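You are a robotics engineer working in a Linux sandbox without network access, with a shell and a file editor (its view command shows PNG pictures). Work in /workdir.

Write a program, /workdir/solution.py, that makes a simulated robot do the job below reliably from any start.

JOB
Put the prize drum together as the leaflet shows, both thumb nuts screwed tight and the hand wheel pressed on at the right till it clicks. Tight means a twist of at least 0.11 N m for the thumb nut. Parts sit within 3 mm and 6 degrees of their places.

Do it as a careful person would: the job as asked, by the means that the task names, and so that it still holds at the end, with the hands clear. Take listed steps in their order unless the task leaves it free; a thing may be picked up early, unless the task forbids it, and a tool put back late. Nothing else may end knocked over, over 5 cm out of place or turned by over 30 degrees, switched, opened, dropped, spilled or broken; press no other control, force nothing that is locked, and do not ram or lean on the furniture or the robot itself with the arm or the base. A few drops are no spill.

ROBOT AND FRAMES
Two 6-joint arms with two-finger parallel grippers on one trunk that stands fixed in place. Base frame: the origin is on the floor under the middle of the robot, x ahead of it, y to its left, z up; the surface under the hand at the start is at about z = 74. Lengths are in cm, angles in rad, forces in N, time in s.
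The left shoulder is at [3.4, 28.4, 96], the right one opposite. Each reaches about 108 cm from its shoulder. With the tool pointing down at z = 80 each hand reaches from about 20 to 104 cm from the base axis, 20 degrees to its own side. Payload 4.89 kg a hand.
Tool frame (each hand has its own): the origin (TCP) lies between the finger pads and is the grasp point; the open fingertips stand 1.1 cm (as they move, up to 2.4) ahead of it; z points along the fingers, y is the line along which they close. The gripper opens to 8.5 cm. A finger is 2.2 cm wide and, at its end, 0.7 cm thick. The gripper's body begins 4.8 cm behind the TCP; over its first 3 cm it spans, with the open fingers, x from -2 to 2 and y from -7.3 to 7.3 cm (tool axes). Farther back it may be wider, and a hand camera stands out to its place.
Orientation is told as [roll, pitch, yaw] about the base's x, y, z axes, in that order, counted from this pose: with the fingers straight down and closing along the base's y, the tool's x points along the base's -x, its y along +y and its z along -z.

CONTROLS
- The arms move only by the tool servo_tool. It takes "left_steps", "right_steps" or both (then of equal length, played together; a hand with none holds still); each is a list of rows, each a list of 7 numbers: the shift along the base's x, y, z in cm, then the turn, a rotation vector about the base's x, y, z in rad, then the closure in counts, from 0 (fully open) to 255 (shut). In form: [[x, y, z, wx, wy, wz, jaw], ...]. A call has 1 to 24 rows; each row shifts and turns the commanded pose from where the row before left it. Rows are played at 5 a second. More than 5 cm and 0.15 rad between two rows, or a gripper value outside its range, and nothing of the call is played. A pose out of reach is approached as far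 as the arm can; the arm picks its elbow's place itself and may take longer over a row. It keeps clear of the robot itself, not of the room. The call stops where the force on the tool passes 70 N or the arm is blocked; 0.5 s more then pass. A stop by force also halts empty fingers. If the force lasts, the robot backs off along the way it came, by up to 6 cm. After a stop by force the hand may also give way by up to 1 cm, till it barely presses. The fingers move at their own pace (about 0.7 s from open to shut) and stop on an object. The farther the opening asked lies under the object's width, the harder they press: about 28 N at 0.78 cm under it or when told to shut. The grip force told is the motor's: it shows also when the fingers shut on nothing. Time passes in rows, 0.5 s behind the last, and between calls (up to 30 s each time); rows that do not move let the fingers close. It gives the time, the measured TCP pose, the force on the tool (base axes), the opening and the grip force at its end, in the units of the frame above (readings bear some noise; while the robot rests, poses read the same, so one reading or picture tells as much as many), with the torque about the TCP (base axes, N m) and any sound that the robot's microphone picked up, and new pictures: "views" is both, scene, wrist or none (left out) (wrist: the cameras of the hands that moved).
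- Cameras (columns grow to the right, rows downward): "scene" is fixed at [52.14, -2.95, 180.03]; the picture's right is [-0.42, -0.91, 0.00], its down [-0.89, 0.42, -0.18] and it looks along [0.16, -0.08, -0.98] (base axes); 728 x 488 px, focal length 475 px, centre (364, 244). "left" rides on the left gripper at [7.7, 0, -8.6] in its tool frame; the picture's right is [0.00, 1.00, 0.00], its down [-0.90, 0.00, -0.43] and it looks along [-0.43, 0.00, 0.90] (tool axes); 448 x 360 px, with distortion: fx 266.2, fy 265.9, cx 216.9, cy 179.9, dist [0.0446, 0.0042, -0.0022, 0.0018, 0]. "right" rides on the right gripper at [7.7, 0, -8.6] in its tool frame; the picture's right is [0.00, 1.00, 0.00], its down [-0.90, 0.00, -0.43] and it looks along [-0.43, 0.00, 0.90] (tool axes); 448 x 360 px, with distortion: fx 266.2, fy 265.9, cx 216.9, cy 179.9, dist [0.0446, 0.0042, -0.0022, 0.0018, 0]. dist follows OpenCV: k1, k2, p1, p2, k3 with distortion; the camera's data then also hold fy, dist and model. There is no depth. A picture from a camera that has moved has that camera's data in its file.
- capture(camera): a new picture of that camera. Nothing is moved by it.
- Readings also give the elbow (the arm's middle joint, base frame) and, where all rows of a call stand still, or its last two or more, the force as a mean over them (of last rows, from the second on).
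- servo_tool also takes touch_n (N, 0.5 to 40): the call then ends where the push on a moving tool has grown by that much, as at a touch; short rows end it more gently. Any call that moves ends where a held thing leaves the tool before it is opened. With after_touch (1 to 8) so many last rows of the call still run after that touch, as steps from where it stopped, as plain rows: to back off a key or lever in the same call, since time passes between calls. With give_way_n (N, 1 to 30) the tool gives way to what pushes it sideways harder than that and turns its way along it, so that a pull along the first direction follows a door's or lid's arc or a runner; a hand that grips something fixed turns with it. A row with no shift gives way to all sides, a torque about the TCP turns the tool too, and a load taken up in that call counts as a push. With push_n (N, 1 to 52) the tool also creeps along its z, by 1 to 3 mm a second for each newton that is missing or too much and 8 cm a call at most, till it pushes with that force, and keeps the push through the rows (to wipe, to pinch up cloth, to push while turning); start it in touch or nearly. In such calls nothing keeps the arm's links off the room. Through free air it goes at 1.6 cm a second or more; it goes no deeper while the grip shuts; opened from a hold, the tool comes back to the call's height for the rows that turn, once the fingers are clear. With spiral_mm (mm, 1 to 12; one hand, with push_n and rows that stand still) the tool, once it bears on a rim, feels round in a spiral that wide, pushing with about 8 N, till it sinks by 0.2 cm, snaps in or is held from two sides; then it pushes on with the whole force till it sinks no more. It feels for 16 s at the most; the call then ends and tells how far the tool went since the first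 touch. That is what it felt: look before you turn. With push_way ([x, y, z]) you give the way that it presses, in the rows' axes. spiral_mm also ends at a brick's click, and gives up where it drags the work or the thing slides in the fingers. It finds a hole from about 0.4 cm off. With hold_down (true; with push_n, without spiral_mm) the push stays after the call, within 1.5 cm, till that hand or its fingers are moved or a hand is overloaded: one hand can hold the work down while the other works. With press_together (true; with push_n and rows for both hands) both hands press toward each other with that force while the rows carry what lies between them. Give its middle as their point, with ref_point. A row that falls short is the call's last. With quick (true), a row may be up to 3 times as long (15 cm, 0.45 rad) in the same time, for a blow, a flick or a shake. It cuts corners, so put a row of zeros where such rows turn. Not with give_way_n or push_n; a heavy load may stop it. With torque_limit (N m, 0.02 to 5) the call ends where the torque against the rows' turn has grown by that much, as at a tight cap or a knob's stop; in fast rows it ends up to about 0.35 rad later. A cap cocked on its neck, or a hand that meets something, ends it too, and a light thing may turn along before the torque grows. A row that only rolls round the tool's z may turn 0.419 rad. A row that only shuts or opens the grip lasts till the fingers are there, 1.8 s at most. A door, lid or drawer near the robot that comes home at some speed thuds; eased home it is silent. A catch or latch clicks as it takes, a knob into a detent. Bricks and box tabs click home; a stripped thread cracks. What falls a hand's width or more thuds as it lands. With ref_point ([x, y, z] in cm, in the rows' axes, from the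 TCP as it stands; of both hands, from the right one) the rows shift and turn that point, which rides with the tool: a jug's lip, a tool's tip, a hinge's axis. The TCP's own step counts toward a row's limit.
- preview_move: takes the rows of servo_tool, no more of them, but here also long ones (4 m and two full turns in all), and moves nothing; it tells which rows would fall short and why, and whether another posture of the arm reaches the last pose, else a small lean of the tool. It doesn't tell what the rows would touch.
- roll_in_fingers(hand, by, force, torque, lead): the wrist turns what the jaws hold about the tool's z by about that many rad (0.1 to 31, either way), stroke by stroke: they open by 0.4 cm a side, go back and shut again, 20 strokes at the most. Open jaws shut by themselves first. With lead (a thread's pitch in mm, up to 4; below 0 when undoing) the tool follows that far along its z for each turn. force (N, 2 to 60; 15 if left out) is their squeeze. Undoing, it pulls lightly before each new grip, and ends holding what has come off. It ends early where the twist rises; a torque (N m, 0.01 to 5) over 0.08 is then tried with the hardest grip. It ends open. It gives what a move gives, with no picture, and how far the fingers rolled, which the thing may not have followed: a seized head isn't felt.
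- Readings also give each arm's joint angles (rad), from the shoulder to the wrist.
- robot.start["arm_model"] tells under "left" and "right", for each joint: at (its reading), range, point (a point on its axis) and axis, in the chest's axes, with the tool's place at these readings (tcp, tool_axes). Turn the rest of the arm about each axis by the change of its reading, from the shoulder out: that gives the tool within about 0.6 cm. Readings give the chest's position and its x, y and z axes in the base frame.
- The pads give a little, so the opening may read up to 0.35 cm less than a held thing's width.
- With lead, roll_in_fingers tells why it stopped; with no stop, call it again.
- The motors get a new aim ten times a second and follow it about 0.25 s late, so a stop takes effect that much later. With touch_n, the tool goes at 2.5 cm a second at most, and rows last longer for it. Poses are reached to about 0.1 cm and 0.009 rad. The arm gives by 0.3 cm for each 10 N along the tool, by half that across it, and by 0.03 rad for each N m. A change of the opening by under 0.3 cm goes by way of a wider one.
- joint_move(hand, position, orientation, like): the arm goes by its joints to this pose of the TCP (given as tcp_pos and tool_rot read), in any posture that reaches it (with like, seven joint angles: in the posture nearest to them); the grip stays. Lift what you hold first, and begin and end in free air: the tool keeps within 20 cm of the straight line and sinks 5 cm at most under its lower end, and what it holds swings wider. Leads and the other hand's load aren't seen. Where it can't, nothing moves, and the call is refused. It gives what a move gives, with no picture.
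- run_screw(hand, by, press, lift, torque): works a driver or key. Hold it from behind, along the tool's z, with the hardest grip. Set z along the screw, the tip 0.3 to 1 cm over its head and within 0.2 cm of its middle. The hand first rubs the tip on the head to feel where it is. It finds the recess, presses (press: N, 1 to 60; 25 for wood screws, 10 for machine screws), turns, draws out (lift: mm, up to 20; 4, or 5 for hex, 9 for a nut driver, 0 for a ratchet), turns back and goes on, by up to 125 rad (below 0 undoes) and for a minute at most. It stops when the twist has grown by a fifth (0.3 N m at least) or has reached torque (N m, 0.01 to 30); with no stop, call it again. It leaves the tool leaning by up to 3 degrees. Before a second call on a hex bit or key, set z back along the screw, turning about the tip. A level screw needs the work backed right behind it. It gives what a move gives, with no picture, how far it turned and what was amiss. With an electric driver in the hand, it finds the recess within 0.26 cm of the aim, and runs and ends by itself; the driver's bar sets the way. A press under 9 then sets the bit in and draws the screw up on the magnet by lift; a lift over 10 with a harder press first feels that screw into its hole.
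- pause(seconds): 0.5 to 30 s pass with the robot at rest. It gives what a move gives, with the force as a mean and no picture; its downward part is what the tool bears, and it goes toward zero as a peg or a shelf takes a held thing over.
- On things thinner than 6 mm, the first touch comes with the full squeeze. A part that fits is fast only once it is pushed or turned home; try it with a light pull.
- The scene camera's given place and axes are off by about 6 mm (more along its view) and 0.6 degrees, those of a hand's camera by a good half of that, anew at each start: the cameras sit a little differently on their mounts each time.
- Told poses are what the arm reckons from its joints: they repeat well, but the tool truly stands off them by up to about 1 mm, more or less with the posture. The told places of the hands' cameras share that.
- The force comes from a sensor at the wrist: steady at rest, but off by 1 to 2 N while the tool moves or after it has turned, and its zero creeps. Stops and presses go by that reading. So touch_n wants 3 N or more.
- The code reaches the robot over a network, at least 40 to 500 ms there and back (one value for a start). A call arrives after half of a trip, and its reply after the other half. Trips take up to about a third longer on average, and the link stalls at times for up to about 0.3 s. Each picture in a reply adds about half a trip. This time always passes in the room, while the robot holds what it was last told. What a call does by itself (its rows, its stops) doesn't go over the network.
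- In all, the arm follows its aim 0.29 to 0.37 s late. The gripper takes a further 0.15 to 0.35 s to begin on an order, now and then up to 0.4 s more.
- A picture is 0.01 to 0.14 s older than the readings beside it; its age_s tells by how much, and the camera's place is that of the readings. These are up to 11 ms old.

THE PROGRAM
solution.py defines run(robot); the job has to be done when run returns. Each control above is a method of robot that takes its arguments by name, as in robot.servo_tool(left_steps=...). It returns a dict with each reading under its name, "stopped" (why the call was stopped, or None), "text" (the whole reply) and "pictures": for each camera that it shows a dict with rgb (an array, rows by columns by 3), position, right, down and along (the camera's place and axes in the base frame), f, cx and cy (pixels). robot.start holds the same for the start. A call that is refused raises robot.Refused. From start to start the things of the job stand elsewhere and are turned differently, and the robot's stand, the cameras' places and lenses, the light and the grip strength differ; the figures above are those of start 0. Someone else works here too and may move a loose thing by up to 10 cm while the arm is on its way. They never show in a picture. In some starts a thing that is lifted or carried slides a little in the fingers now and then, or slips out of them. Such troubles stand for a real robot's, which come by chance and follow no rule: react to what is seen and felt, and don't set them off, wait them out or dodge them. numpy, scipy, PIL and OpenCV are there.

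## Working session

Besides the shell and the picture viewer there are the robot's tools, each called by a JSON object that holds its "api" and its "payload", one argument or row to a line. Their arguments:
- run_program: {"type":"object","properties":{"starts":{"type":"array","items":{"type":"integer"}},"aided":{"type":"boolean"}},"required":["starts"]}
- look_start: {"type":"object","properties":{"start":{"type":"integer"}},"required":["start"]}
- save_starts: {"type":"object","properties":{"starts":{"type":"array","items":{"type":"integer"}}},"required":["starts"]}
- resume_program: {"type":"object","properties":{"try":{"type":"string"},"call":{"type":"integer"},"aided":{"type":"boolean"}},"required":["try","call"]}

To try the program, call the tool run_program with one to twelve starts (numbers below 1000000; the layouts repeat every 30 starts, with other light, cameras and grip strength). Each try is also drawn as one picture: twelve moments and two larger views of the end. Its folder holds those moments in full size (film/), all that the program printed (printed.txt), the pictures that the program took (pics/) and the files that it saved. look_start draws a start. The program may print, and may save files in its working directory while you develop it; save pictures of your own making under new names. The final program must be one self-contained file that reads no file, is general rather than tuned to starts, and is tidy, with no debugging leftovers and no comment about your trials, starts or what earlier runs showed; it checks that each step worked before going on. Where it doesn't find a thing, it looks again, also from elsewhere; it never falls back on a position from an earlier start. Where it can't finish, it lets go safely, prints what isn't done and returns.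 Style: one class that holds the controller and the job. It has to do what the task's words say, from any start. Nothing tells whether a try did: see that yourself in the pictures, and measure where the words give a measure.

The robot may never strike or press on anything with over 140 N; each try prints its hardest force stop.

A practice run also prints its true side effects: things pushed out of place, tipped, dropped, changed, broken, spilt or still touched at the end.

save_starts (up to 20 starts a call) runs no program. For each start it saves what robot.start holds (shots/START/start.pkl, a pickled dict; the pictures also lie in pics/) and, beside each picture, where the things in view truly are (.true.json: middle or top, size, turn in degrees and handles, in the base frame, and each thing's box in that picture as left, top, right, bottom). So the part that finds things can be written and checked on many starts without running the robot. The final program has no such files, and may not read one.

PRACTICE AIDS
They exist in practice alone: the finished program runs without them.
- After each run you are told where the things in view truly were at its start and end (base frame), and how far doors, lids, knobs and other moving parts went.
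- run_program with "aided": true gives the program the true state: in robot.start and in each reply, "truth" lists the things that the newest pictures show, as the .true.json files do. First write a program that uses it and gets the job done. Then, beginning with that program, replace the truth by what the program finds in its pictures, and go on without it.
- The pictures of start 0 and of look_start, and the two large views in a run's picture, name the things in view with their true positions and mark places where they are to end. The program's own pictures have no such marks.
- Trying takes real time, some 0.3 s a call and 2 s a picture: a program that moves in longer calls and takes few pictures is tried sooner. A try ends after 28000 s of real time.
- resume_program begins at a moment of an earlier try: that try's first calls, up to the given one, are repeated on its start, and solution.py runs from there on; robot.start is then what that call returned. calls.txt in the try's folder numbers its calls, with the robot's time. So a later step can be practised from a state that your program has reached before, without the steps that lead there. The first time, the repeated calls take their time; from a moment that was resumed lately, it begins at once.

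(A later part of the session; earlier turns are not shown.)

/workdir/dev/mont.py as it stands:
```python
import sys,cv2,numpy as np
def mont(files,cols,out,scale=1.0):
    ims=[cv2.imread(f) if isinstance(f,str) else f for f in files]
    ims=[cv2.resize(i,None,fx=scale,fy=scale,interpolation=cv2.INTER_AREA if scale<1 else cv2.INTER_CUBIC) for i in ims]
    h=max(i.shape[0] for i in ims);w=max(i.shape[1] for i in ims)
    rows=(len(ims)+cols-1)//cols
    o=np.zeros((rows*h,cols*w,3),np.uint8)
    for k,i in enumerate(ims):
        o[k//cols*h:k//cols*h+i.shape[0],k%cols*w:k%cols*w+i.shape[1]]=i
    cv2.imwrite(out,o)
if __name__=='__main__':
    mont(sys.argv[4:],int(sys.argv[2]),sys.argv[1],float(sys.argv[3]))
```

```bash
cd /workdir && cat src/f_arm.py; cat dev/debug.py dev/drop.py dev/lg.sh dev/vw.py dev/sv.py
```

```text
# ---------------------------------------------------------------------------- the arms

SHOULDER = np.array([6.0, -42.0, 96.0])
UPPER_ARM, FOREARM, WRIST_OFFSET, WRIST_NECK, HAND_LENGTH = 42.5, 39.2, 13.4, 10.0, 24.2
FULL_REACH = 80.8
MIRROR = np.diag([1.0, -1.0, 1.0, 1.0])
DOWN = np.diag([-1.0, 1.0, -1.0])
CAMERA_MOUNT = pose((7.67, 0, -8.66), along(np.array([-0.4303, 0, 0.9027]), Y))
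PARKED = dict(left=pose((35, 38, 108), DOWN), right=pose((35, -42, 108), DOWN))
OPEN = 8.52
SLACK = 1.6
STAND_OFF = 7.0
BARRED = 1000.0

# What a hand keeps out of: the robot's trunk, the other arm where it is parked, and the room beyond the table's ends.
KEEP_OUT = {hand: (np.eye(4), [block(34, 56, 0, 110), block(40, 22, 103, 150, 22, -side * 41),
                               block(200, 20, 0, 112, 60, 66), block(200, 20, 0, 112, 60, -92)])
            for hand, side in (("left", 1), ("right", -1))}

# The space that loose things can take up anywhere on the table.
CLUTTER = (np.eye(4), [block(120, 200, TABLE, TABLE + 15, 100)])


def dot(a, b):
    return (a * b).sum(-1)


def headings(pan):
    ahead = np.stack([np.cos(pan), np.sin(pan), 0 * pan], -1)
    return ahead, np.cross(Z, ahead)


def posture(hand, tools):
    """For poses of a tool: the arm's pan, the reach and height of its wrist, and the wrist's pitch, bend and roll.

    The left arm is reckoned as the right arm's mirror image.
    """
    tools = tools if hand == "right" else MIRROR @ tools @ MIRROR
    x, z = tools[..., :3, 0], tools[..., :3, 2]
    wrist = tools[..., :3, 3] - HAND_LENGTH * z - SHOULDER
    span = np.maximum(np.hypot(wrist[..., 0], wrist[..., 1]), WRIST_OFFSET)
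    pan = np.arctan2(wrist[..., 1], wrist[..., 0]) - np.arcsin(WRIST_OFFSET / span)
    ahead, side = headings(pan)
    neck = unit(np.cross(z, side))
    wrist = wrist - WRIST_NECK * neck
    return np.stack([pan, dot(wrist, ahead), wrist[..., 2], np.arctan2(-neck[..., 2], dot(neck, ahead)),
                     np.arccos(np.clip(dot(z, side), -1, 1)),
                     np.arctan2(dot(z, np.cross(x, neck)), -dot(x, neck))], -1)


def arm_at(hand, postures):
    """For a list of postures: the tool's poses, and points along the middle of the wrist and the forearm."""
    _, reach, height, pitch, bend, roll = postures.T[:, :, None]
    ahead, side = headings(postures[:, 0])
    neck = ahead * np.cos(pitch) - Z * np.sin(pitch)
    z = side * np.cos(bend) + np.cross(side, neck) * np.sin(bend)
    x = -neck * np.cos(roll) - np.cross(z, neck) * np.sin(roll)
    end = SHOULDER + ahead * reach + Z * height
    wrist = end + WRIST_OFFSET * side + WRIST_NECK * neck
    span = np.hypot(reach, height)
    slope = np.arctan2(height, reach) - np.arccos(np.clip(
        (span ** 2 + FOREARM ** 2 - UPPER_ARM ** 2) / (2 * span * FOREARM), -1, 1))
    forearm = ahead * np.cos(slope) + Z * np.sin(slope)
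    points = np.stack([wrist, wrist - WRIST_NECK * neck, end + WRIST_OFFSET / 2 * side, end,
                       end - 10 * forearm, end - 20 * forearm], 1)
    tools = np.tile(np.eye(4), (len(postures), 1, 1))
    tools[:, :3] = np.stack([x, np.cross(z, x), z, wrist + HAND_LENGTH * z], -1)
    return (tools, points) if hand == "right" else (MIRROR @ tools @ MIRROR, points * [1, -1, 1])


def strain(postures):
    """How near to their limits these postures take the arm's joints."""
    _, reach, height, pitch, bend, roll = np.moveaxis(postures, -1, 0)
    span = np.hypot(reach, height)
    nearness = np.stack([(span - 76) / (FULL_REACH - 76), (30 - span) / 8, (np.abs(pitch) - 1.2) / 0.6,
                         (np.abs(bend - math.pi / 2) - 0.7) / 0.5, (np.abs(roll) - 2.5) / 0.45])
    return np.where(nearness.max(0) > 1, BARRED, (2 * np.maximum(nearness, 0) ** 2).sum(0) + 0.05 * roll ** 2)


def hand_spheres(width):
    """Spheres that cover a hand: their places in the tool frame, their radii, and the gap that each should keep."""
    tip, y = fingertip(max(width - SLACK, 0)), width / 2
    finger = ([(x, y + 0.35, tip - back, 0.35, 0.6) for x in (-0.75, 0.75) for back in (0.35, 0.85, 1.35)]
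              + [(x, y + 0.55, tip - back, 0.55, 0.8) for x in (-0.6, 0.6) for back in (1.9, 2.7)]
              + [(0, y + 0.35, tip - 0.35, 0.35, 0.6), (0, y + 1.1, tip - 3.9, 1.3, 1.0),
                 (0, 3.6 + 0.4 * y, -5.7, 2.0, 1.5)])
    body = ([(*point, 0.8, 1.0) for point in circle(4.5, -8.4, 12)]
            + [(0, 0, -7.3, 2.5, 1.0), (0, 0, -13, 5.2, 2), (0, 0, -18, 5.2, 2), (8.2, 0, -9.7, 3.2, 2)])
    return np.array(finger + [(x, -y, *rest) for x, y, *rest in finger] + body)


def distances(points, scenery):
    """How far each point lies at least from the table and from every body, as far as that is near."""
    result = points[..., 2] - TABLE
    for frame, solids in scenery:
        corners = apply(frame, corners_of(solids))
        near = ((points > corners.min(0) - 10) & (points < corners.max(0) + 10)).all(-1)
        local, least = apply(inverse(frame), points[near]), result[near]
        for body in solids:
            outside = np.maximum(body["corners"].min(0) - local, local - body["corners"].max(0)).clip(0)
            gap = np.sqrt(dot(outside, outside))
            close = gap < np.minimum(least, 10)
            faces = (local[close] @ body["normals"].T - body["offsets"]).max(-1)
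            least[close] = np.minimum(least[close], np.maximum(gap[close], faces))
        result[near] = least
    return result


def gaps(hand, postures, spheres, scenery):
    """For each posture, the gaps that the hand's spheres and the arm keep, and the gaps that they should keep."""
    tools, arm = arm_at(hand, postures)
    points = np.concatenate([(spheres[:, :3] @ tools[:, :3, :3].transpose(0, 2, 1)) + tools[:, None, :3, 3], arm], 1)
    radii, wanted = np.vstack([spheres[:, 3:], np.tile([5.5, 3.0], (arm.shape[1], 1))]).T
    return distances(points, scenery + [KEEP_OUT[hand]]) - radii, wanted


def difficulty(hand, tools, width, scenery):
    """How awkward and how tight each of these poses is, with the way to it from the stand-off."""
    worst = np.zeros(len(tools))
    for back in (0, STAND_OFF / 2, STAND_OFF):
        free = worst < BARRED
        postures = posture(hand, tools[free] @ pose(-back * Z))
        cost = strain(postures)
        fine = cost < BARRED
        kept, wanted = gaps(hand, postures[fine], hand_spheres(OPEN if back == STAND_OFF else width), scenery)
        room = (kept / wanted).min(1)
        cost[fine] += np.where(room < 0.15, BARRED, 3 * np.maximum(1 - room, 0) ** 2)
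        worst[free] = np.maximum(worst[free], cost)
    return worst


def step_between(a, b):
    return np.r_[b[:3, 3] - a[:3, 3], turn_between(a[:3, :3], b[:3, :3])]


def unlike(tools, tool):
    """How differently these tools are turned from another, from 0 to 1."""
    return np.linalg.norm(tools[..., :3, :3] - tool[:3, :3], axis=(-1, -2)).clip(0, 1)


def route(hand, start, goal, spheres, scenery, shunned):
    """Poses from the start to the goal, by the arm's joints and raised wherever that keeps the hand clear.

    The way keeps off the scenery, and passes through the shunned bodies as briefly as it can.
    """
    ends, lifts = posture(hand, np.array([start, goal])), np.arange(0, 46, 3.0)
    tools = arm_at(hand, np.linspace(*ends, 9))[0]
    steps = np.array([step_between(a, b) for a, b in zip(tools, tools[1:])]).reshape(-1, 2, 3)
    count = math.ceil(8 * (np.linalg.norm(steps, axis=2) / [2.5, 0.1]).max())
    nodes = np.linspace(*ends, count + 1)[:, None] + np.outer(lifts, [0, 0, 1, 0, 0, 0])
    nodes[..., 1] = np.minimum(nodes[..., 1], np.sqrt(np.maximum(FULL_REACH ** 2 - nodes[..., 2] ** 2, 0)))
    tight, inside = (np.maximum(3 - gaps(hand, nodes.reshape(-1, 6), spheres, bodies)[0].min(1), 0)
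                     for bodies in (scenery, shunned))
    total, came_from = np.where(lifts == 0, 0, np.inf), []
    for costs in (tight ** 3 + inside.clip(0, 3)).reshape(count + 1, -1) + 0.002 * lifts:
        climb = np.cumsum(costs + 0.02) - costs / 2
        options = total[:, None] + np.abs(climb[:, None] - climb) + 0.3 * (lifts[:, None] != lifts)
        options += (costs[:, None] + costs) / 2
        came_from.append(options.argmin(0))
        total = options.min(0)
    path, level = [], 0
    for column, origins in zip(nodes[::-1], came_from[::-1]):
        path += list(column[np.linspace(level, origins[level], abs(level - origins[level]) + 1).round().astype(int)])
        level = origins[level]
    return list(arm_at(hand, np.array(path[::-1]))[0][1:])


# ---------------------------------------------------------------------------- grasps

def grasps(width, height, backs, leans, first=np.eye(3), penalty=0.0):
    """Ways to hold a part at this height on its axis: the width held, the tool's pose in its frame, and a cost."""
    return [(width, pose(height * Z, first @ turn(Y * lean * DEG) @ DOWN) @ pose(-back * Z), penalty + 0.4 * rank)
            for lean in leans for rank, back in enumerate(backs)]


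def spins(count):
    return np.array([flat(0, 0, 0, 2 * math.pi * k / count) for k in range(count)])


# A part that lies on its head is taken at a slant with the corners of the pads, so that it can be turned over.
ANY_LEAN, SLANTS = range(-165, 181, 15), (-150, -135, -120, 120, 135, 150)
GRASPS = dict(
    dish=grasps(5.4, 2.0, (1.0, 1.5, 2.0), ANY_LEAN) + grasps(5.2, 0.6, (1.2,), SLANTS, penalty=1),
    post=[grasp for width, first in ((2.2, np.eye(3)), (1.6, turn(Z * 90 * DEG)))
          for grasp in grasps(width, 9.0, (0.3, 1.9), range(-90, 91, 15), first)
          + [low for height in (9.0, 7.0, 5.0) for low in grasps(width, height, (2.1,), (-90, -75, 75, 90), first, 1)]],
    drum=[grasp for side in (1, -1) for grasp in grasps(5.0, 0, (3.4,), (-15, 0, 15), turn(X * side * 90 * DEG))],
    nut=grasps(NUT_WIDTH, 0.95, (1.7, 2.0, 2.35), ANY_LEAN),
    wheel=grasps(4.15, 2.1, (1.0, 1.4, 1.75), ANY_LEAN) + grasps(4.15, 1.25, (1.4,), SLANTS, penalty=1))
SPINS = dict(dish=spins(24), post=spins(2), drum=spins(8), nut=spins(24), wheel=spins(24))


def lean_cost(tools, resting_part):
    """Leaning tools cost more, and a part that lies loose is taken with the fingers closing on the level."""
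    lean = np.arccos(np.clip(-tools[..., 2, 2], -1, 1))
    aslant = (np.abs(tools[..., 2, 1]) > 0.2) & resting_part
    return np.where((lean > 92 * DEG) | aslant, BARRED, (lean / (45 * DEG)) ** 2)


def grasp_costs(kind, frame, scenery, resting_part=True):
    """What it costs to hold a part at this pose, for each hand, grasp and spin, and the tool's poses."""
    widths, holds, penalties = (np.array(column) for column in zip(*GRASPS[kind]))
    tools = frame @ SPINS[kind][None] @ holds[:, None]
    costs = np.tile(lean_cost(tools, resting_part and kind not in ("drum", "post")) + penalties[:, None] / 2, (2, 1, 1))
    for (k, hand), width in itertools.product(enumerate(HANDS), set(widths)):
        chosen = (costs[k] < 5) & (widths == width)[:, None]
        costs[k][chosen] += difficulty(hand, tools[chosen], width + SLACK, scenery)
    return np.where(costs < 20, costs, BARRED), tools


# ======================= development hooks (never in the final file)
import pickle, time, traceback
np.set_printoptions(suppress=True, precision=2, linewidth=200)
LOG = open("log.txt", "w"); VIEWS = []; NC = [0]; SETBACKS = [0]; MAXCALLS = 700; MAXSET = 4
def say(*a): print(*a, file=LOG, flush=True)
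def vec(v, n=2): return "(" + " ".join("%.*f" % (n, x) for x in v) + ")"
def fr(f): return vec(f[:3, 3]) + "z" + vec(f[:3, 2]) + "y%.0f" % (yaw_of(f) / DEG)
def rs(t): return "r%d/%d" % t["rest"][:2] if t.get("rest") else "p%.0f" % (angle(t["frame"][:3, 2], Z) / DEG)
def wrap(name, before=None, after=None):
    old = getattr(DrumAssembly, name)
    def new(self, *a, **k):
        if before: before(self, *a, **k)
        try: r = old(self, *a, **k)
        except (RuntimeError, LookupError) as e:
            if not getattr(e, "told", 0): say("!!", name, "c%d" % NC[0], e); e.told = 1
            SETBACKS[0] += name == "attempt"
            raise
        if after: after(self, r, *a, **k)
        return r
    setattr(DrumAssembly, name, new)
class Tap:
    def __init__(s, r): s.r = r; s.start = r.start; s.Refused = r.Refused
    def __getattr__(s, n):
        def f(**k):
            if NC[0] > MAXCALLS or SETBACKS[0] > MAXSET: raise KeyboardInterrupt
            r = getattr(s.r, n)(**k); NC[0] += 1
            if n == "capture": return r
            ex = [l[:150].replace("the force on the tool changed by as much as was asked", "touch").split("; the commanded")[0] for l in r["text"].split("\n") if not l.startswith(("t:", "left_", "right_", "chest", "left joints", "right joints", "taken", "picture", "left:", "right:"))]
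            h = "left" if "left_steps" in k or k.get("hand") == "left" else "right"
            if ex or "touch_n" in k or "push_n" in k:
                say("    c%d" % NC[0], h[0], k.get("touch_n", ""), vec(r[h + "_tcp_pos"]), "F" + vec(r[h + "_contact_force"], 1), "w", r[h + "_gripper_width"], "; ".join(ex))
            return r
        return f
def after_view(s, v, camera, reply):
    v["n"] = len(VIEWS) + 1
    VIEWS.append(dict({k: v[k] for k in ("camera", "focal", "centre", "dist", "screens", "tool", "n", "number") if k in v}, rgb=v["rgb"].astype(np.uint8), name=camera, cast=s.casts[camera],
                      things=[dict(t) for t in s.things], load=s.load and dict(s.load), truth=reply.get("truth"), expected=dict(s.expected), models=dict(s.models)))
    say("view", v["n"], camera, "c%d" % NC[0], "t%.0f" % s.readings["t"], fr(v["tool"]) if "tool" in v else "", "mount" + vec(s.mounts[camera][:3, 3]) + "w%.2f" % s.width(camera) if camera in HANDS and s.width(camera) > 8.4 else "")
wrap("view_of", after=after_view)
def after_survey(s, r, v, kinds):
    say("   things", "; ".join("%s%s %s y%.0f m%.2f s%.2f" % (t["kind"], vec(middle_of(t), 1), rs(t), yaw_of(t["frame"]) / DEG, t["match"], t["support"]) for t in s.things if t.get("seen_in") == v["number"]),
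        "| missing", [k for k in KINDS if len(s.known(k)) < s.expected[k]])
    VIEWS[-1].setdefault("fits", []).extend((t["model"], t["frame"]) for t in s.things if t.get("seen_in") == v["number"])
wrap("survey", after=after_survey)
wrap("plan", after=lambda s, p, *a: say("  plan", p["thing"]["kind"], "%.1f" % p["cost"], p["hand"], p["width"], fr(p["tool"]), ("spot " + fr(p["spot"]["frame"])) if p["spot"] else ""))
wrap("mount", before=lambda s, kind, *a: say("=== mount", kind, "c%d" % NC[0], "t%.0f" % s.readings["t"], "cpu %.0f" % time.process_time()))
wrap("push_home", after=lambda s, r, tool, out, depth: say("  push", s.load["kind"], r, fr(tool), "err", vec((s.tool(s.load["hand"]) - tool)[:3, 3])))
wrap("is_caught", after=lambda s, r, *a: say("  caught", r))
wrap("sits", after=lambda s, r, *a: say("  sits", a[1], r))
for n in ("call", "move", "travel", "pick_up", "insert", "line_up", "attempt", "reach_for", "measure_load", "measure_base", "tighten", "placing_pose", "approach", "comb"): wrap(n)
_refind = refind
def refind(view, thing, *a):
    r = _refind(view, thing, *a)
    d = step_between(thing["frame"], r["frame"]); d[:3] = apply(r["frame"] - thing["frame"], thing["pivot"])
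    import sys
    say("   refind", sys._getframe(1).f_code.co_name[-4:], fr(r["frame"]), "moved", vec(d[:3] @ thing["axes"]), vec(d[3:] @ thing["axes"] / DEG, 1), "m%.2f s%.2f L%.0f" % (r["match"], r["support"], r["length"]))
    VIEWS[-1].setdefault("fits", []).append((r["model"], r["frame"], view["screens"])); VIEWS[-1].setdefault("refinds", []).append((sys._getframe(1).f_code.co_name, thing, a, view["screens"], r))
    return r
_convincing = convincing
def convincing(r, foreseen):
    ok = _convincing(r, foreseen)
    if not ok and (foreseen or r["match"] > 0.7): say("     rejected", "foreseen" if foreseen else "", r["kind"], vec(middle_of(r), 1), "%s m%.2f s%.2f" % (rs(r), r["match"], r["support"]))
    return ok
_run = run
def run(robot):
    try: _run(Tap(robot))
    except KeyboardInterrupt: print("CUT OFF by the dev hook")
    except Exception as e: say(traceback.format_exc()); print("CRASH", repr(e)[:200])
    finally:
        say("end cpu %.0f" % time.process_time()); pickle.dump(VIEWS, open("views.pkl", "wb"))


# practice only: lets go of parts in mid-carry, to exercise the recovery
MAXCALLS = 1500; MAXSET = 99
_follow, _work, _init = DrumAssembly.follow, DrumAssembly.work, DrumAssembly.__init__
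def init(s, robot):
    _init(s, robot); s.rng = np.random.default_rng(int(robot.start["pictures"]["scene"]["rgb"].sum()) + SALT)
    s.drops = sorted(s.rng.choice(7, NDROP, replace=False, p=np.array(WEIGHTS) / sum(WEIGHTS))); s.armed = False
def work(s, step):
    k = [x[0] for x in STEPS].index(step[0])
    if k > s.drops[-1]: raise KeyboardInterrupt
    global MAXSET
    s.armed = k in s.drops; SETBACKS[0] = 0; MAXSET = 4
    _work(s, step)
    if k in s.drops: print("recovered", step[1], "after", SETBACKS[0])
def follow(s, hand, path, pace, **o):
    if s.armed and s.load and pace == 4.0 and len(path) > 4:
        s.armed = False; n = int(len(path) * s.rng.uniform(0.1, 0.95))
        P = [s.tool(hand), *path]; rows = []
        for i, (a, b) in enumerate(zip(P, P[1:][:n + 3])):
            st = step_between(a, b); c = math.ceil(max(np.linalg.norm(st[:3]) / pace, np.linalg.norm(st[3:]) / 0.14, 1e-9))
            rows += [[*map(float, st / c), 255 if i < n - 2 else 0]] * c
        s.jaws[hand] = 0; say("DROP", s.load["kind"], fr(P[n]))
        for i in range(0, len(rows), 24): s.call("servo_tool", **{hand + "_steps": rows[i:i + 24]})
        s.play(hand, np.zeros((3, 6)))
    return _follow(s, hand, path, pace, **o)
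DrumAssembly.follow, DrumAssembly.work, DrumAssembly.__init__ = follow, work, init
_take = DrumAssembly.take_stock
def take(s):
    _take(s)
    T = [v for v in VIEWS if v["name"] == "scene"][-1]["truth"] or []
    say("   truth", "; ".join("%s%s t%d" % (t["name"].split()[-1], vec(t["centre"], 1), t["tilt"]) for t in T if "tray" not in t["name"] and "leaflet" not in t["name"]))
DrumAssembly.take_stock = take
#!/bin/bash
# lg.sh run pattern-for-things [from] [to]
f=$(ls -d /workdir/runs/$1*)/log.txt
sed -n "${3:-1},${4:-\$}p" $f | python3 -c "
import sys,re
for l in sys.stdin:
    l=l.rstrip()
    if l.startswith('   things'):
        a,b=l[10:].split('|'); l='   things '+'; '.join(x.strip() for x in a.split(';') if re.search('$2',x))+' |'+b.replace(\"'\",'')
    if l.startswith('view'): l=re.sub(r'z\(.*?\)|mount.*','',l)
    print(l[:200])
"
import sys,glob,pickle
sys.path.insert(0,'/workdir/dev')
from mont import mont
exec(''.join(open(f).read() for f in sorted(glob.glob('/workdir/src/[a-g]_*.py'))))
np.set_printoptions(suppress=True,linewidth=200,precision=2)
def views(run):
    d=sorted(glob.glob(f'/workdir/runs/{run}*'))[0] if not run.startswith('/') else run
    return {v['n']:v for v in pickle.load(open(d+'/views.pkl','rb'))}
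def full(v):
    v=dict(v,rgb=v['rgb'].astype(np.float32)); v.update(tints(v['rgb'],v['cast']),edges=edge_field(v['rgb'])); return v
def draw(view,items,scale=2,crop=None,gain=1.2):
    im=cv2.resize(np.clip(view['rgb'][:,:,::-1].astype(np.float32)*gain,0,255).astype(np.uint8),None,fx=scale,fy=scale,interpolation=cv2.INTER_CUBIC)
    P=[np.zeros((0,2))]
    for model,frame,*scr in items:
        l=outline(dict(view,screens=scr[0]) if scr else view,model,frame); P.append(l['pixels'])
        for p in l['pixels']: cv2.circle(im,tuple(int(x) for x in ((p+0.5)*scale-0.5)*16),12,(255,255,0),-1,cv2.LINE_AA,4)
    P=np.vstack(P)
    if crop and len(P):
        a=np.maximum(P.min(0)-crop,0)*scale; b=(P.max(0)+crop)*scale
        im=im[int(a[1]):int(b[1]),int(a[0]):int(b[0])]
    cv2.putText(im,str(view['n']),(5,20),0,0.7,(0,255,255),2)
    return im
if __name__=='__main__':
    V=views(sys.argv[1]); ns=[int(a) for a in sys.argv[2].split(',')]; sc=float(sys.argv[3]) if sys.argv[3:] else 1.5
    mont([draw(V[n],V[n].get('fits',[]),sc) for n in ns],2 if len(ns)<=4 else 3,'/workdir/v/m.png',1)
    for n in ns:
        if V[n]['load'] and V[n]['truth']:
            k=V[n]['load']['kind']; tl=V[n]['tool']
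            t=min((t for t in V[n]['truth'] if k in t['name'] and 'tray' not in t['name']),key=lambda t:np.linalg.norm(t['centre']-tl[:3,3]))
            print(n,'in hand',apply(inverse(tl),t['centre']),'tilt',t['tilt'],'foot',t['foot_top_z'])
# sv.py RUN views kinds : redo the survey of these views, compare with the truth
import sys; sys.path.insert(0,'/workdir/dev')
from vw import *
import time
NAMES=dict(post='drum post',drum='prize drum',dish='catch dish',wheel='hand wheel',nut='thumb nut')
def rs(t): return "r%d/%d" % t["rest"][:2] if t.get("rest") else "p%.0f" % (angle(t["frame"][:3, 2], Z) / DEG)
def redo(v,kinds):
    J=DrumAssembly.__new__(DrumAssembly); J.things=[dict(t) for t in v['things']]; J.expected=v['expected']; J.models=dict(v['models']); J.refuted=[]
    w=full(v); J.survey(w,kinds); return [t for t in J.things if t['seen_in']==v['number'] and t['kind'] in kinds]
def err(v,t):
    T=[x for x in v['truth'] or [] if x['name']==NAMES.get(t['kind'])]
    c=apply(t['frame'],corners_of(t['model']['solids'])); l=corners_of(t['model']['solids']); c=apply(t['frame'],(l.min(0)+l.max(0))/2)
    if not T: return ''
    x=min(T,key=lambda x:np.linalg.norm(x['centre']-c)); return 'err %s tilt %s'%(c-x['centre'],x['tilt'])
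if __name__=='__main__':
    V=views(sys.argv[1]); kinds=sys.argv[3].split(','); ims=[]
    for n in map(int,sys.argv[2].split(',')):
        t0=time.time(); F=redo(V[n],kinds)
        print(n,V[n]['name'],'%.0fs'%(time.time()-t0),'; '.join('%s %s %s m%.2f s%.2f %s'%(t['kind'],middle_of(t).round(1),rs(t),t['match'],t['support'],err(V[n],t)) for t in F))
        ims.append(draw(V[n],[(t['model'],t['frame']) for t in F],1.3))
    mont(ims[:9],3 if len(ims)>4 else 2,'/workdir/v/m.png',1)
```

```bash
cd /workdir && ls runs | tail -9 && grep -n "DROP\|truth\|!!" runs/026*133*/log.txt | cut -c1-420
```

```text
025_start131
026_start132
026_start133
026_start134
026_start135
026_start136
026_start137
026_start138
026_start140
17:   truth base(65.5 -12.7 75.4) t0; post(64.7 10.6 80.9) t0; post(73.7 9.7 80.9) t0; drum(69.6 -46.4 79.6) t90; dish(60.6 25.2 75.9) t0; nut(77.0 22.3 75.7) t0; nut(69.5 24.8 75.7) t0; wheel(51.1 -49.0 75.4) t0
24:DROP dish (62.92 22.19 82.23)z(0.00 -0.01 -1.00)y180
25:!! call c43 the dish is no longer between the fingers
39:   truth base(65.5 -12.7 75.4) t0; post(64.7 10.6 80.9) t0; post(73.7 9.7 80.9) t0; drum(69.6 -46.4 79.6) t90; dish(61.1 25.1 75.9) t0; nut(77.0 22.3 75.7) t0; nut(69.5 24.8 75.7) t0; wheel(51.1 -49.0 75.4) t0
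69:DROP post (73.71 9.74 91.09)z(-0.01 0.01 -1.00)y175
70:!! call c117 the post is no longer between the fingers
84:   truth base(65.5 -12.7 75.4) t0; post(64.7 10.6 80.9) t0; post(72.1 9.4 81.8) t17; drum(69.6 -46.4 79.6) t90; dish(70.6 -11.6 77.3) t0; nut(77.0 22.3 75.7) t0; nut(69.5 24.8 75.7) t0; wheel(51.1 -49.0 75.4) t0
133:!! comb c234 no post is to be seen on the table
```

```bash
cd /workdir && grep -n "DROP\|truth\|!!" runs/026*137*/log.txt | cut -c1-420; echo; grep -n "DROP\|truth\|!!" runs/026*138*/log.txt | cut -c1-420; echo;  grep -n "DROP\|truth\|!!" runs/026*135*/log.txt | cut -c1-420
```

```text
15:   truth base(77.7 -5.6 75.4) t0; post(67.8 17.9 80.9) t0; post(76.8 17.7 80.9) t0; drum(73.2 -39.1 79.6) t90; dish(58.4 0.1 75.1) t0; nut(86.5 24.7 74.9) t0; nut(72.4 32.2 75.7) t0; wheel(67.2 -24.1 75.4) t0
22:DROP dish (68.39 -4.22 84.59)z(0.01 -0.01 -1.00)y-178
23:!! call c52 the dish is no longer between the fingers
34:   truth base(77.7 -5.6 75.4) t0; post(67.8 17.9 80.9) t0; post(76.8 17.7 80.9) t0; drum(73.2 -39.1 79.6) t90; dish(61.6 0.0 75.1) t180; nut(86.5 24.7 74.9) t0; nut(72.4 32.2 75.7) t0; wheel(67.2 -24.1 75.4) t0
109:DROP drum (78.77 -22.04 89.57)z(0.00 0.00 -1.00)y-153
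110:!! call c231 the drum is no longer between the fingers
122:   truth base(77.7 -5.6 75.4) t0; post(85.1 -5.7 80.9) t0; post(72.8 0.0 80.9) t0; drum(72.3 -21.6 80.2) t50; dish(75.5 -10.3 77.3) t0; nut(86.5 24.7 74.9) t0; nut(72.4 32.2 75.7) t0; wheel(67.1 -24.1 75.4) t0
207:DROP wheel (66.70 -24.86 85.71)z(0.10 -0.05 -0.99)y-176
209:!! call c455 the wheel is no longer between the fingers
219:   truth base(77.7 -5.6 75.4) t0; post(85.1 -5.7 81.0) t0; post(72.8 0.0 80.9) t0; drum(79.9 -3.3 85.3) t90; dish(75.5 -10.3 77.3) t0; nut(72.8 0.0 87.0) t0; nut(85.1 -5.7 87.0) t0; wheel(6.5 -18.8 6.0) t180
246:!! comb c549 no wheel is to be seen on the table

16:   truth base(75.4 -23.0 75.4) t0; post(70.5 8.0 80.9) t0; post(79.5 7.7 80.9) t0; drum(78.3 -51.1 79.6) t90; dish(60.9 -6.4 75.1) t0; nut(80.1 -4.7 74.9) t0; nut(64.3 7.5 75.7) t0; wheel(63.8 -54.5 76.2) t0
23:DROP dish (70.34 -12.10 84.51)z(0.00 0.01 -1.00)y-178
24:!! call c48 the dish is no longer between the fingers
33:   truth base(75.4 -23.0 75.4) t0; post(70.5 8.0 80.9) t0; post(79.5 7.7 80.9) t0; drum(78.3 -51.1 79.6) t90; dish(67.0 -9.4 75.1) t0; nut(80.1 -4.7 74.9) t0; nut(64.3 7.5 75.7) t0; wheel(63.8 -54.5 76.2) t0
62:DROP post (71.30 -26.32 90.57)z(-0.01 -0.00 -1.00)y-176
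63:!! call c125 the post is no longer between the fingers
75:   truth base(75.4 -23.0 75.4) t0; post(71.8 -23.5 83.0) t0; post(79.5 7.7 80.9) t0; drum(78.3 -51.1 79.6) t90; dish(75.0 -17.9 77.3) t0; nut(80.1 -4.7 74.9) t0; nut(64.3 7.5 75.7) t0; wheel(63.8 -54.5 76.2) t0
107:!! approach c201 the post lies where no hand can take it
119:   truth base(75.4 -23.0 75.4) t0; post(71.8 -30.6 77.9) t90; post(68.9 -26.5 80.9) t0; drum(78.3 -51.1 79.6) t90; dish(75.0 -17.9 77.3) t0; nut(80.1 -4.7 74.9) t0; nut(64.3 7.5 75.7) t0; wheel(63.8 -54.5 76.2) t0
168:DROP nut (72.75 -23.78 99.02)z(0.00 -0.00 -1.00)y173
170:!! call c324 the nut is no longer between the fingers
180:   truth base(75.4 -23.0 75.4) t0; post(82.5 -25.5 80.9) t0; post(68.9 -26.5 80.9) t0; drum(74.7 -26.1 85.3) t90; dish(75.0 -17.9 77.3) t0; nut(20.3 -26.5 1.4) t90; nut(64.3 7.5 75.7) t0; wheel(63.8 -54.5 76.2) t0

15:   truth base(72.9 -11.8 75.4) t0; post(61.1 11.0 80.9) t0; post(70.0 12.2 80.9) t0; drum(71.0 -46.7 79.6) t90; dish(81.1 25.5 75.1) t0; nut(69.1 17.0 75.7) t0; nut(63.0 16.1 75.7) t0; wheel(59.7 -50.8 76.2) t0
22:DROP dish (82.07 19.53 81.50)z(0.26 0.01 -0.97)y-178
23:!! call c46 the dish is no longer between the fingers
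35:   truth base(72.9 -11.8 75.4) t0; post(61.1 11.0 80.9) t0; post(70.0 12.2 80.9) t0; drum(71.0 -46.7 79.6) t90; dish(81.2 21.6 75.1) t0; nut(69.1 17.0 75.7) t0; nut(63.0 16.1 75.7) t0; wheel(59.7 -50.8 76.2) t0
96:DROP drum (72.03 -37.81 88.20)z(-0.00 -0.00 -1.00)y-143
97:!! call c188 the drum is no longer between the fingers
106:   truth base(72.9 -11.8 75.4) t0; post(67.5 -16.8 80.9) t0; post(72.9 -4.3 80.9) t0; drum(72.4 -40.7 79.6) t90; dish(77.7 -13.8 77.3) t0; nut(69.1 17.0 75.7) t0; nut(63.0 16.1 75.7) t0; wheel(59.7 -50.8 76.2) t0
166:DROP nut (67.71 -14.34 97.24)z(-0.00 0.00 -1.00)y-99
168:!! call c335 the nut is no longer between the fingers
177:   truth base(72.9 -11.8 75.4) t0; post(67.5 -16.9 81.0) t1; post(72.9 -4.3 80.9) t0; drum(70.6 -9.6 85.3) t90; dish(77.7 -13.8 77.3) t0; nut(72.9 -4.3 87.0) t0; nut(58.4 -2.8 75.4) t90; wheel(59.7 -50.8 76.2) t0
285:!! insert c605 the nut does not go into its place
296:   truth base(72.9 -11.8 75.4) t0; post(67.5 -16.8 80.9) t0; post(72.9 -4.3 80.9) t0; drum(70.6 -9.5 85.3) t90; dish(77.7 -13.8 77.3) t0; nut(72.9 -4.3 87.0) t0; nut(63.2 -39.2 76.1) t90; wheel(59.7 -50.8 76.2) t0
```

```bash
cd /workdir && dev/lg.sh 026_start133 'post' 66 134; python dev/vw.py 026_start133 12,13,14,15 1.5
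```

```text
   things post(73.7 9.8 80.8) r0/0 y175 m0.85 s0.82 | missing [post]
  plan post 0.2 left 2.2 (73.73 9.75 84.08)z(-0.00 0.00 -1.00)y175
    c113 l 5 (73.79 9.70 84.05) F(0.1 -0.5 0.2) w 3.85
DROP post (73.71 9.74 91.09)z(-0.01 0.01 -1.00)y175
!! call c117 the post is no longer between the fingers
view 18 scene c123 t417
     rejected foreseen post (72.3 11.0 80.8) r0/0 m0.19 s0.41
   things post(64.0 9.2 80.8) r0/0 y174 m0.33 s0.64 | missing [post]
view 19 right c128 t442 (66.84 -45.78 101.60)y180 
   things  | missing [post]
view 20 right c133 t467 (67.24 -12.27 101.52)y-180 
     rejected foreseen post (65.3 12.0 77.5) p90 m0.73 s0.61
     rejected foreseen post (72.8 10.1 80.8) r0/0 m0.22 s0.22
     rejected  post (74.1 13.5 75.9) r90/0 m0.71 s0.42
   things  | missing [post]
view 21 left c139 t496 (69.45 16.26 101.60)y180 
     rejected foreseen post (72.6 10.6 80.8) r0/0 m0.21 s0.29
   things post(64.8 10.6 80.8) r0/0 y174 m0.73 s0.75 | missing [post]
   truth base(65.5 -12.7 75.4) t0; post(64.7 10.6 80.9) t0; post(72.1 9.4 81.8) t17; drum(69.6 -46.4 79.6) t90; dish(70.6 -11.6 77.3) t0; nut(77.0 22.3 75.7) t0; nut(69.5 24.8 75.7) t0; wheel(51.1 -49
view 22 left c144 t515 (64.03 -5.03 98.21)y-150 
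   refind base (65.59 -12.68 73.87)z(-0.00 0.00 1.00)y102 moved (-0.02 -0.02 0.01) (0.1 -0.0 0.3) m1.42 s0.89 L290
   refind sits (60.99 -6.82 74.65)z(-0.01 0.01 1.00)y102 moved (-0.09 0.34 0.02) (-0.2 0.5 0.7) m0.27 s0.39 L101
     rejected foreseen post (60.9 -6.8 80.7) p1 m0.27 s0.39
  sits post False
=== mount post c144 t515 cpu 219
  plan post 0.7 left 1.6 (64.79 10.58 84.10)z(-0.00 -0.00 -1.00)y84
view 23 left c147 t524 (64.81 10.60 91.12)y84 
     rejected foreseen post (72.7 9.0 80.8) r0/0 m0.12 s0.24
   things post(64.8 10.5 80.8) r0/0 y-5 m0.97 s0.88 | missing [post]
  plan post 0.3 left 1.6 (64.78 10.55 84.06)z(0.00 -0.00 -1.00)y85
    c152 l 5 (64.80 10.50 84.06) F(-0.2 0.2 -0.1) w 3.2
view 24 left c164 t568 (63.64 -6.08 87.61)y-168
   refind load (63.75 -6.01 78.34)z(-0.01 -0.01 1.00)y102 moved (0.04 0.01 -0.03) (-0.2 0.0 -0.0) m0.88 s0.82 L143
   refind base (65.55 -12.62 73.97)z(-0.00 -0.00 1.00)y102 moved (-0.04 0.06 -0.03) (0.1 -0.0 0.3) m1.29 s0.88 L323
    c168 l 12 (61.24 -6.59 84.55) F(-0.5 -0.3 -0.8) w 1.58
    c169 l 12 (61.25 -6.61 84.05) F(0.3 0.2 0.8) w 1.58 stopped in row 16 (left hand): touch
  push post True (61.15 -6.61 84.05)z(0.00 0.00 -1.00)y-168 err (0.10 0.00 0.00)
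view 25 left c173 t591 (61.16 -6.57 91.05)y-168 
   refind base (65.56 -12.65 73.95)z(-0.00 -0.00 1.00)y102 moved (0.01 -0.03 -0.05) (0.1 -0.1 -0.1) m1.38 s0.88 L375
   refind sits (61.27 -6.60 74.69)z(0.00 0.00 1.00)y102 moved (0.02 -0.08 -0.07) (0.2 0.2 -0.2) m0.82 s0.85 L154
  sits post True
=== mount post c173 t591 cpu 231
view 26 right c180 t609 (57.32 -60.00 101.51)y180 
   things  | missing [post]
view 27 right c183 t617 (57.27 -34.98 101.56)y180 
     rejected  post (58.5 -18.8 77.9) r90/0 m0.71 s0.52
   things  | missing [post]
view 28 right c188 t636 (57.29 -10.03 101.57)y180 
     rejected foreseen post (65.3 10.8 80.8) r0/0 m0.01 s0.08
   things  | missing [post]
view 29 left c197 t668 (57.30 15.03 101.59)y-180 
     rejected foreseen post (65.7 10.4 80.8) r0/0 m0.22 s0.21
     rejected foreseen post (72.7 8.9 80.8) r0/0 m0.28 s0.36
   things  | missing [post]
view 30 left c202 t686 (57.21 34.96 101.48)y-180 
   things  | missing [post]
view 31 right c211 t708 (80.17 -59.96 101.16)y-180 
   things  | missing [post]
view 32 right c214 t717 (80.08 -35.00 101.18)y180 
   things  | missing [post]
view 33 right c219 t740 (84.42 -12.25 101.52)y75 
   things  | missing [post]
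view 34 left c229 t776 (80.23 16.26 101.22)y165 
     rejected foreseen post (73.2 9.7 80.8) r0/0 m0.18 s0.24
   things  | missing [post]
view 35 left c234 t800 (80.21 36.32 101.17)y165 
   things  | missing [post]
!! comb c234 no post is to be seen on the table
end cpu 313
15 in hand [0.07 0.05 2.38] tilt 0 foot [78.2, 80.5]
```

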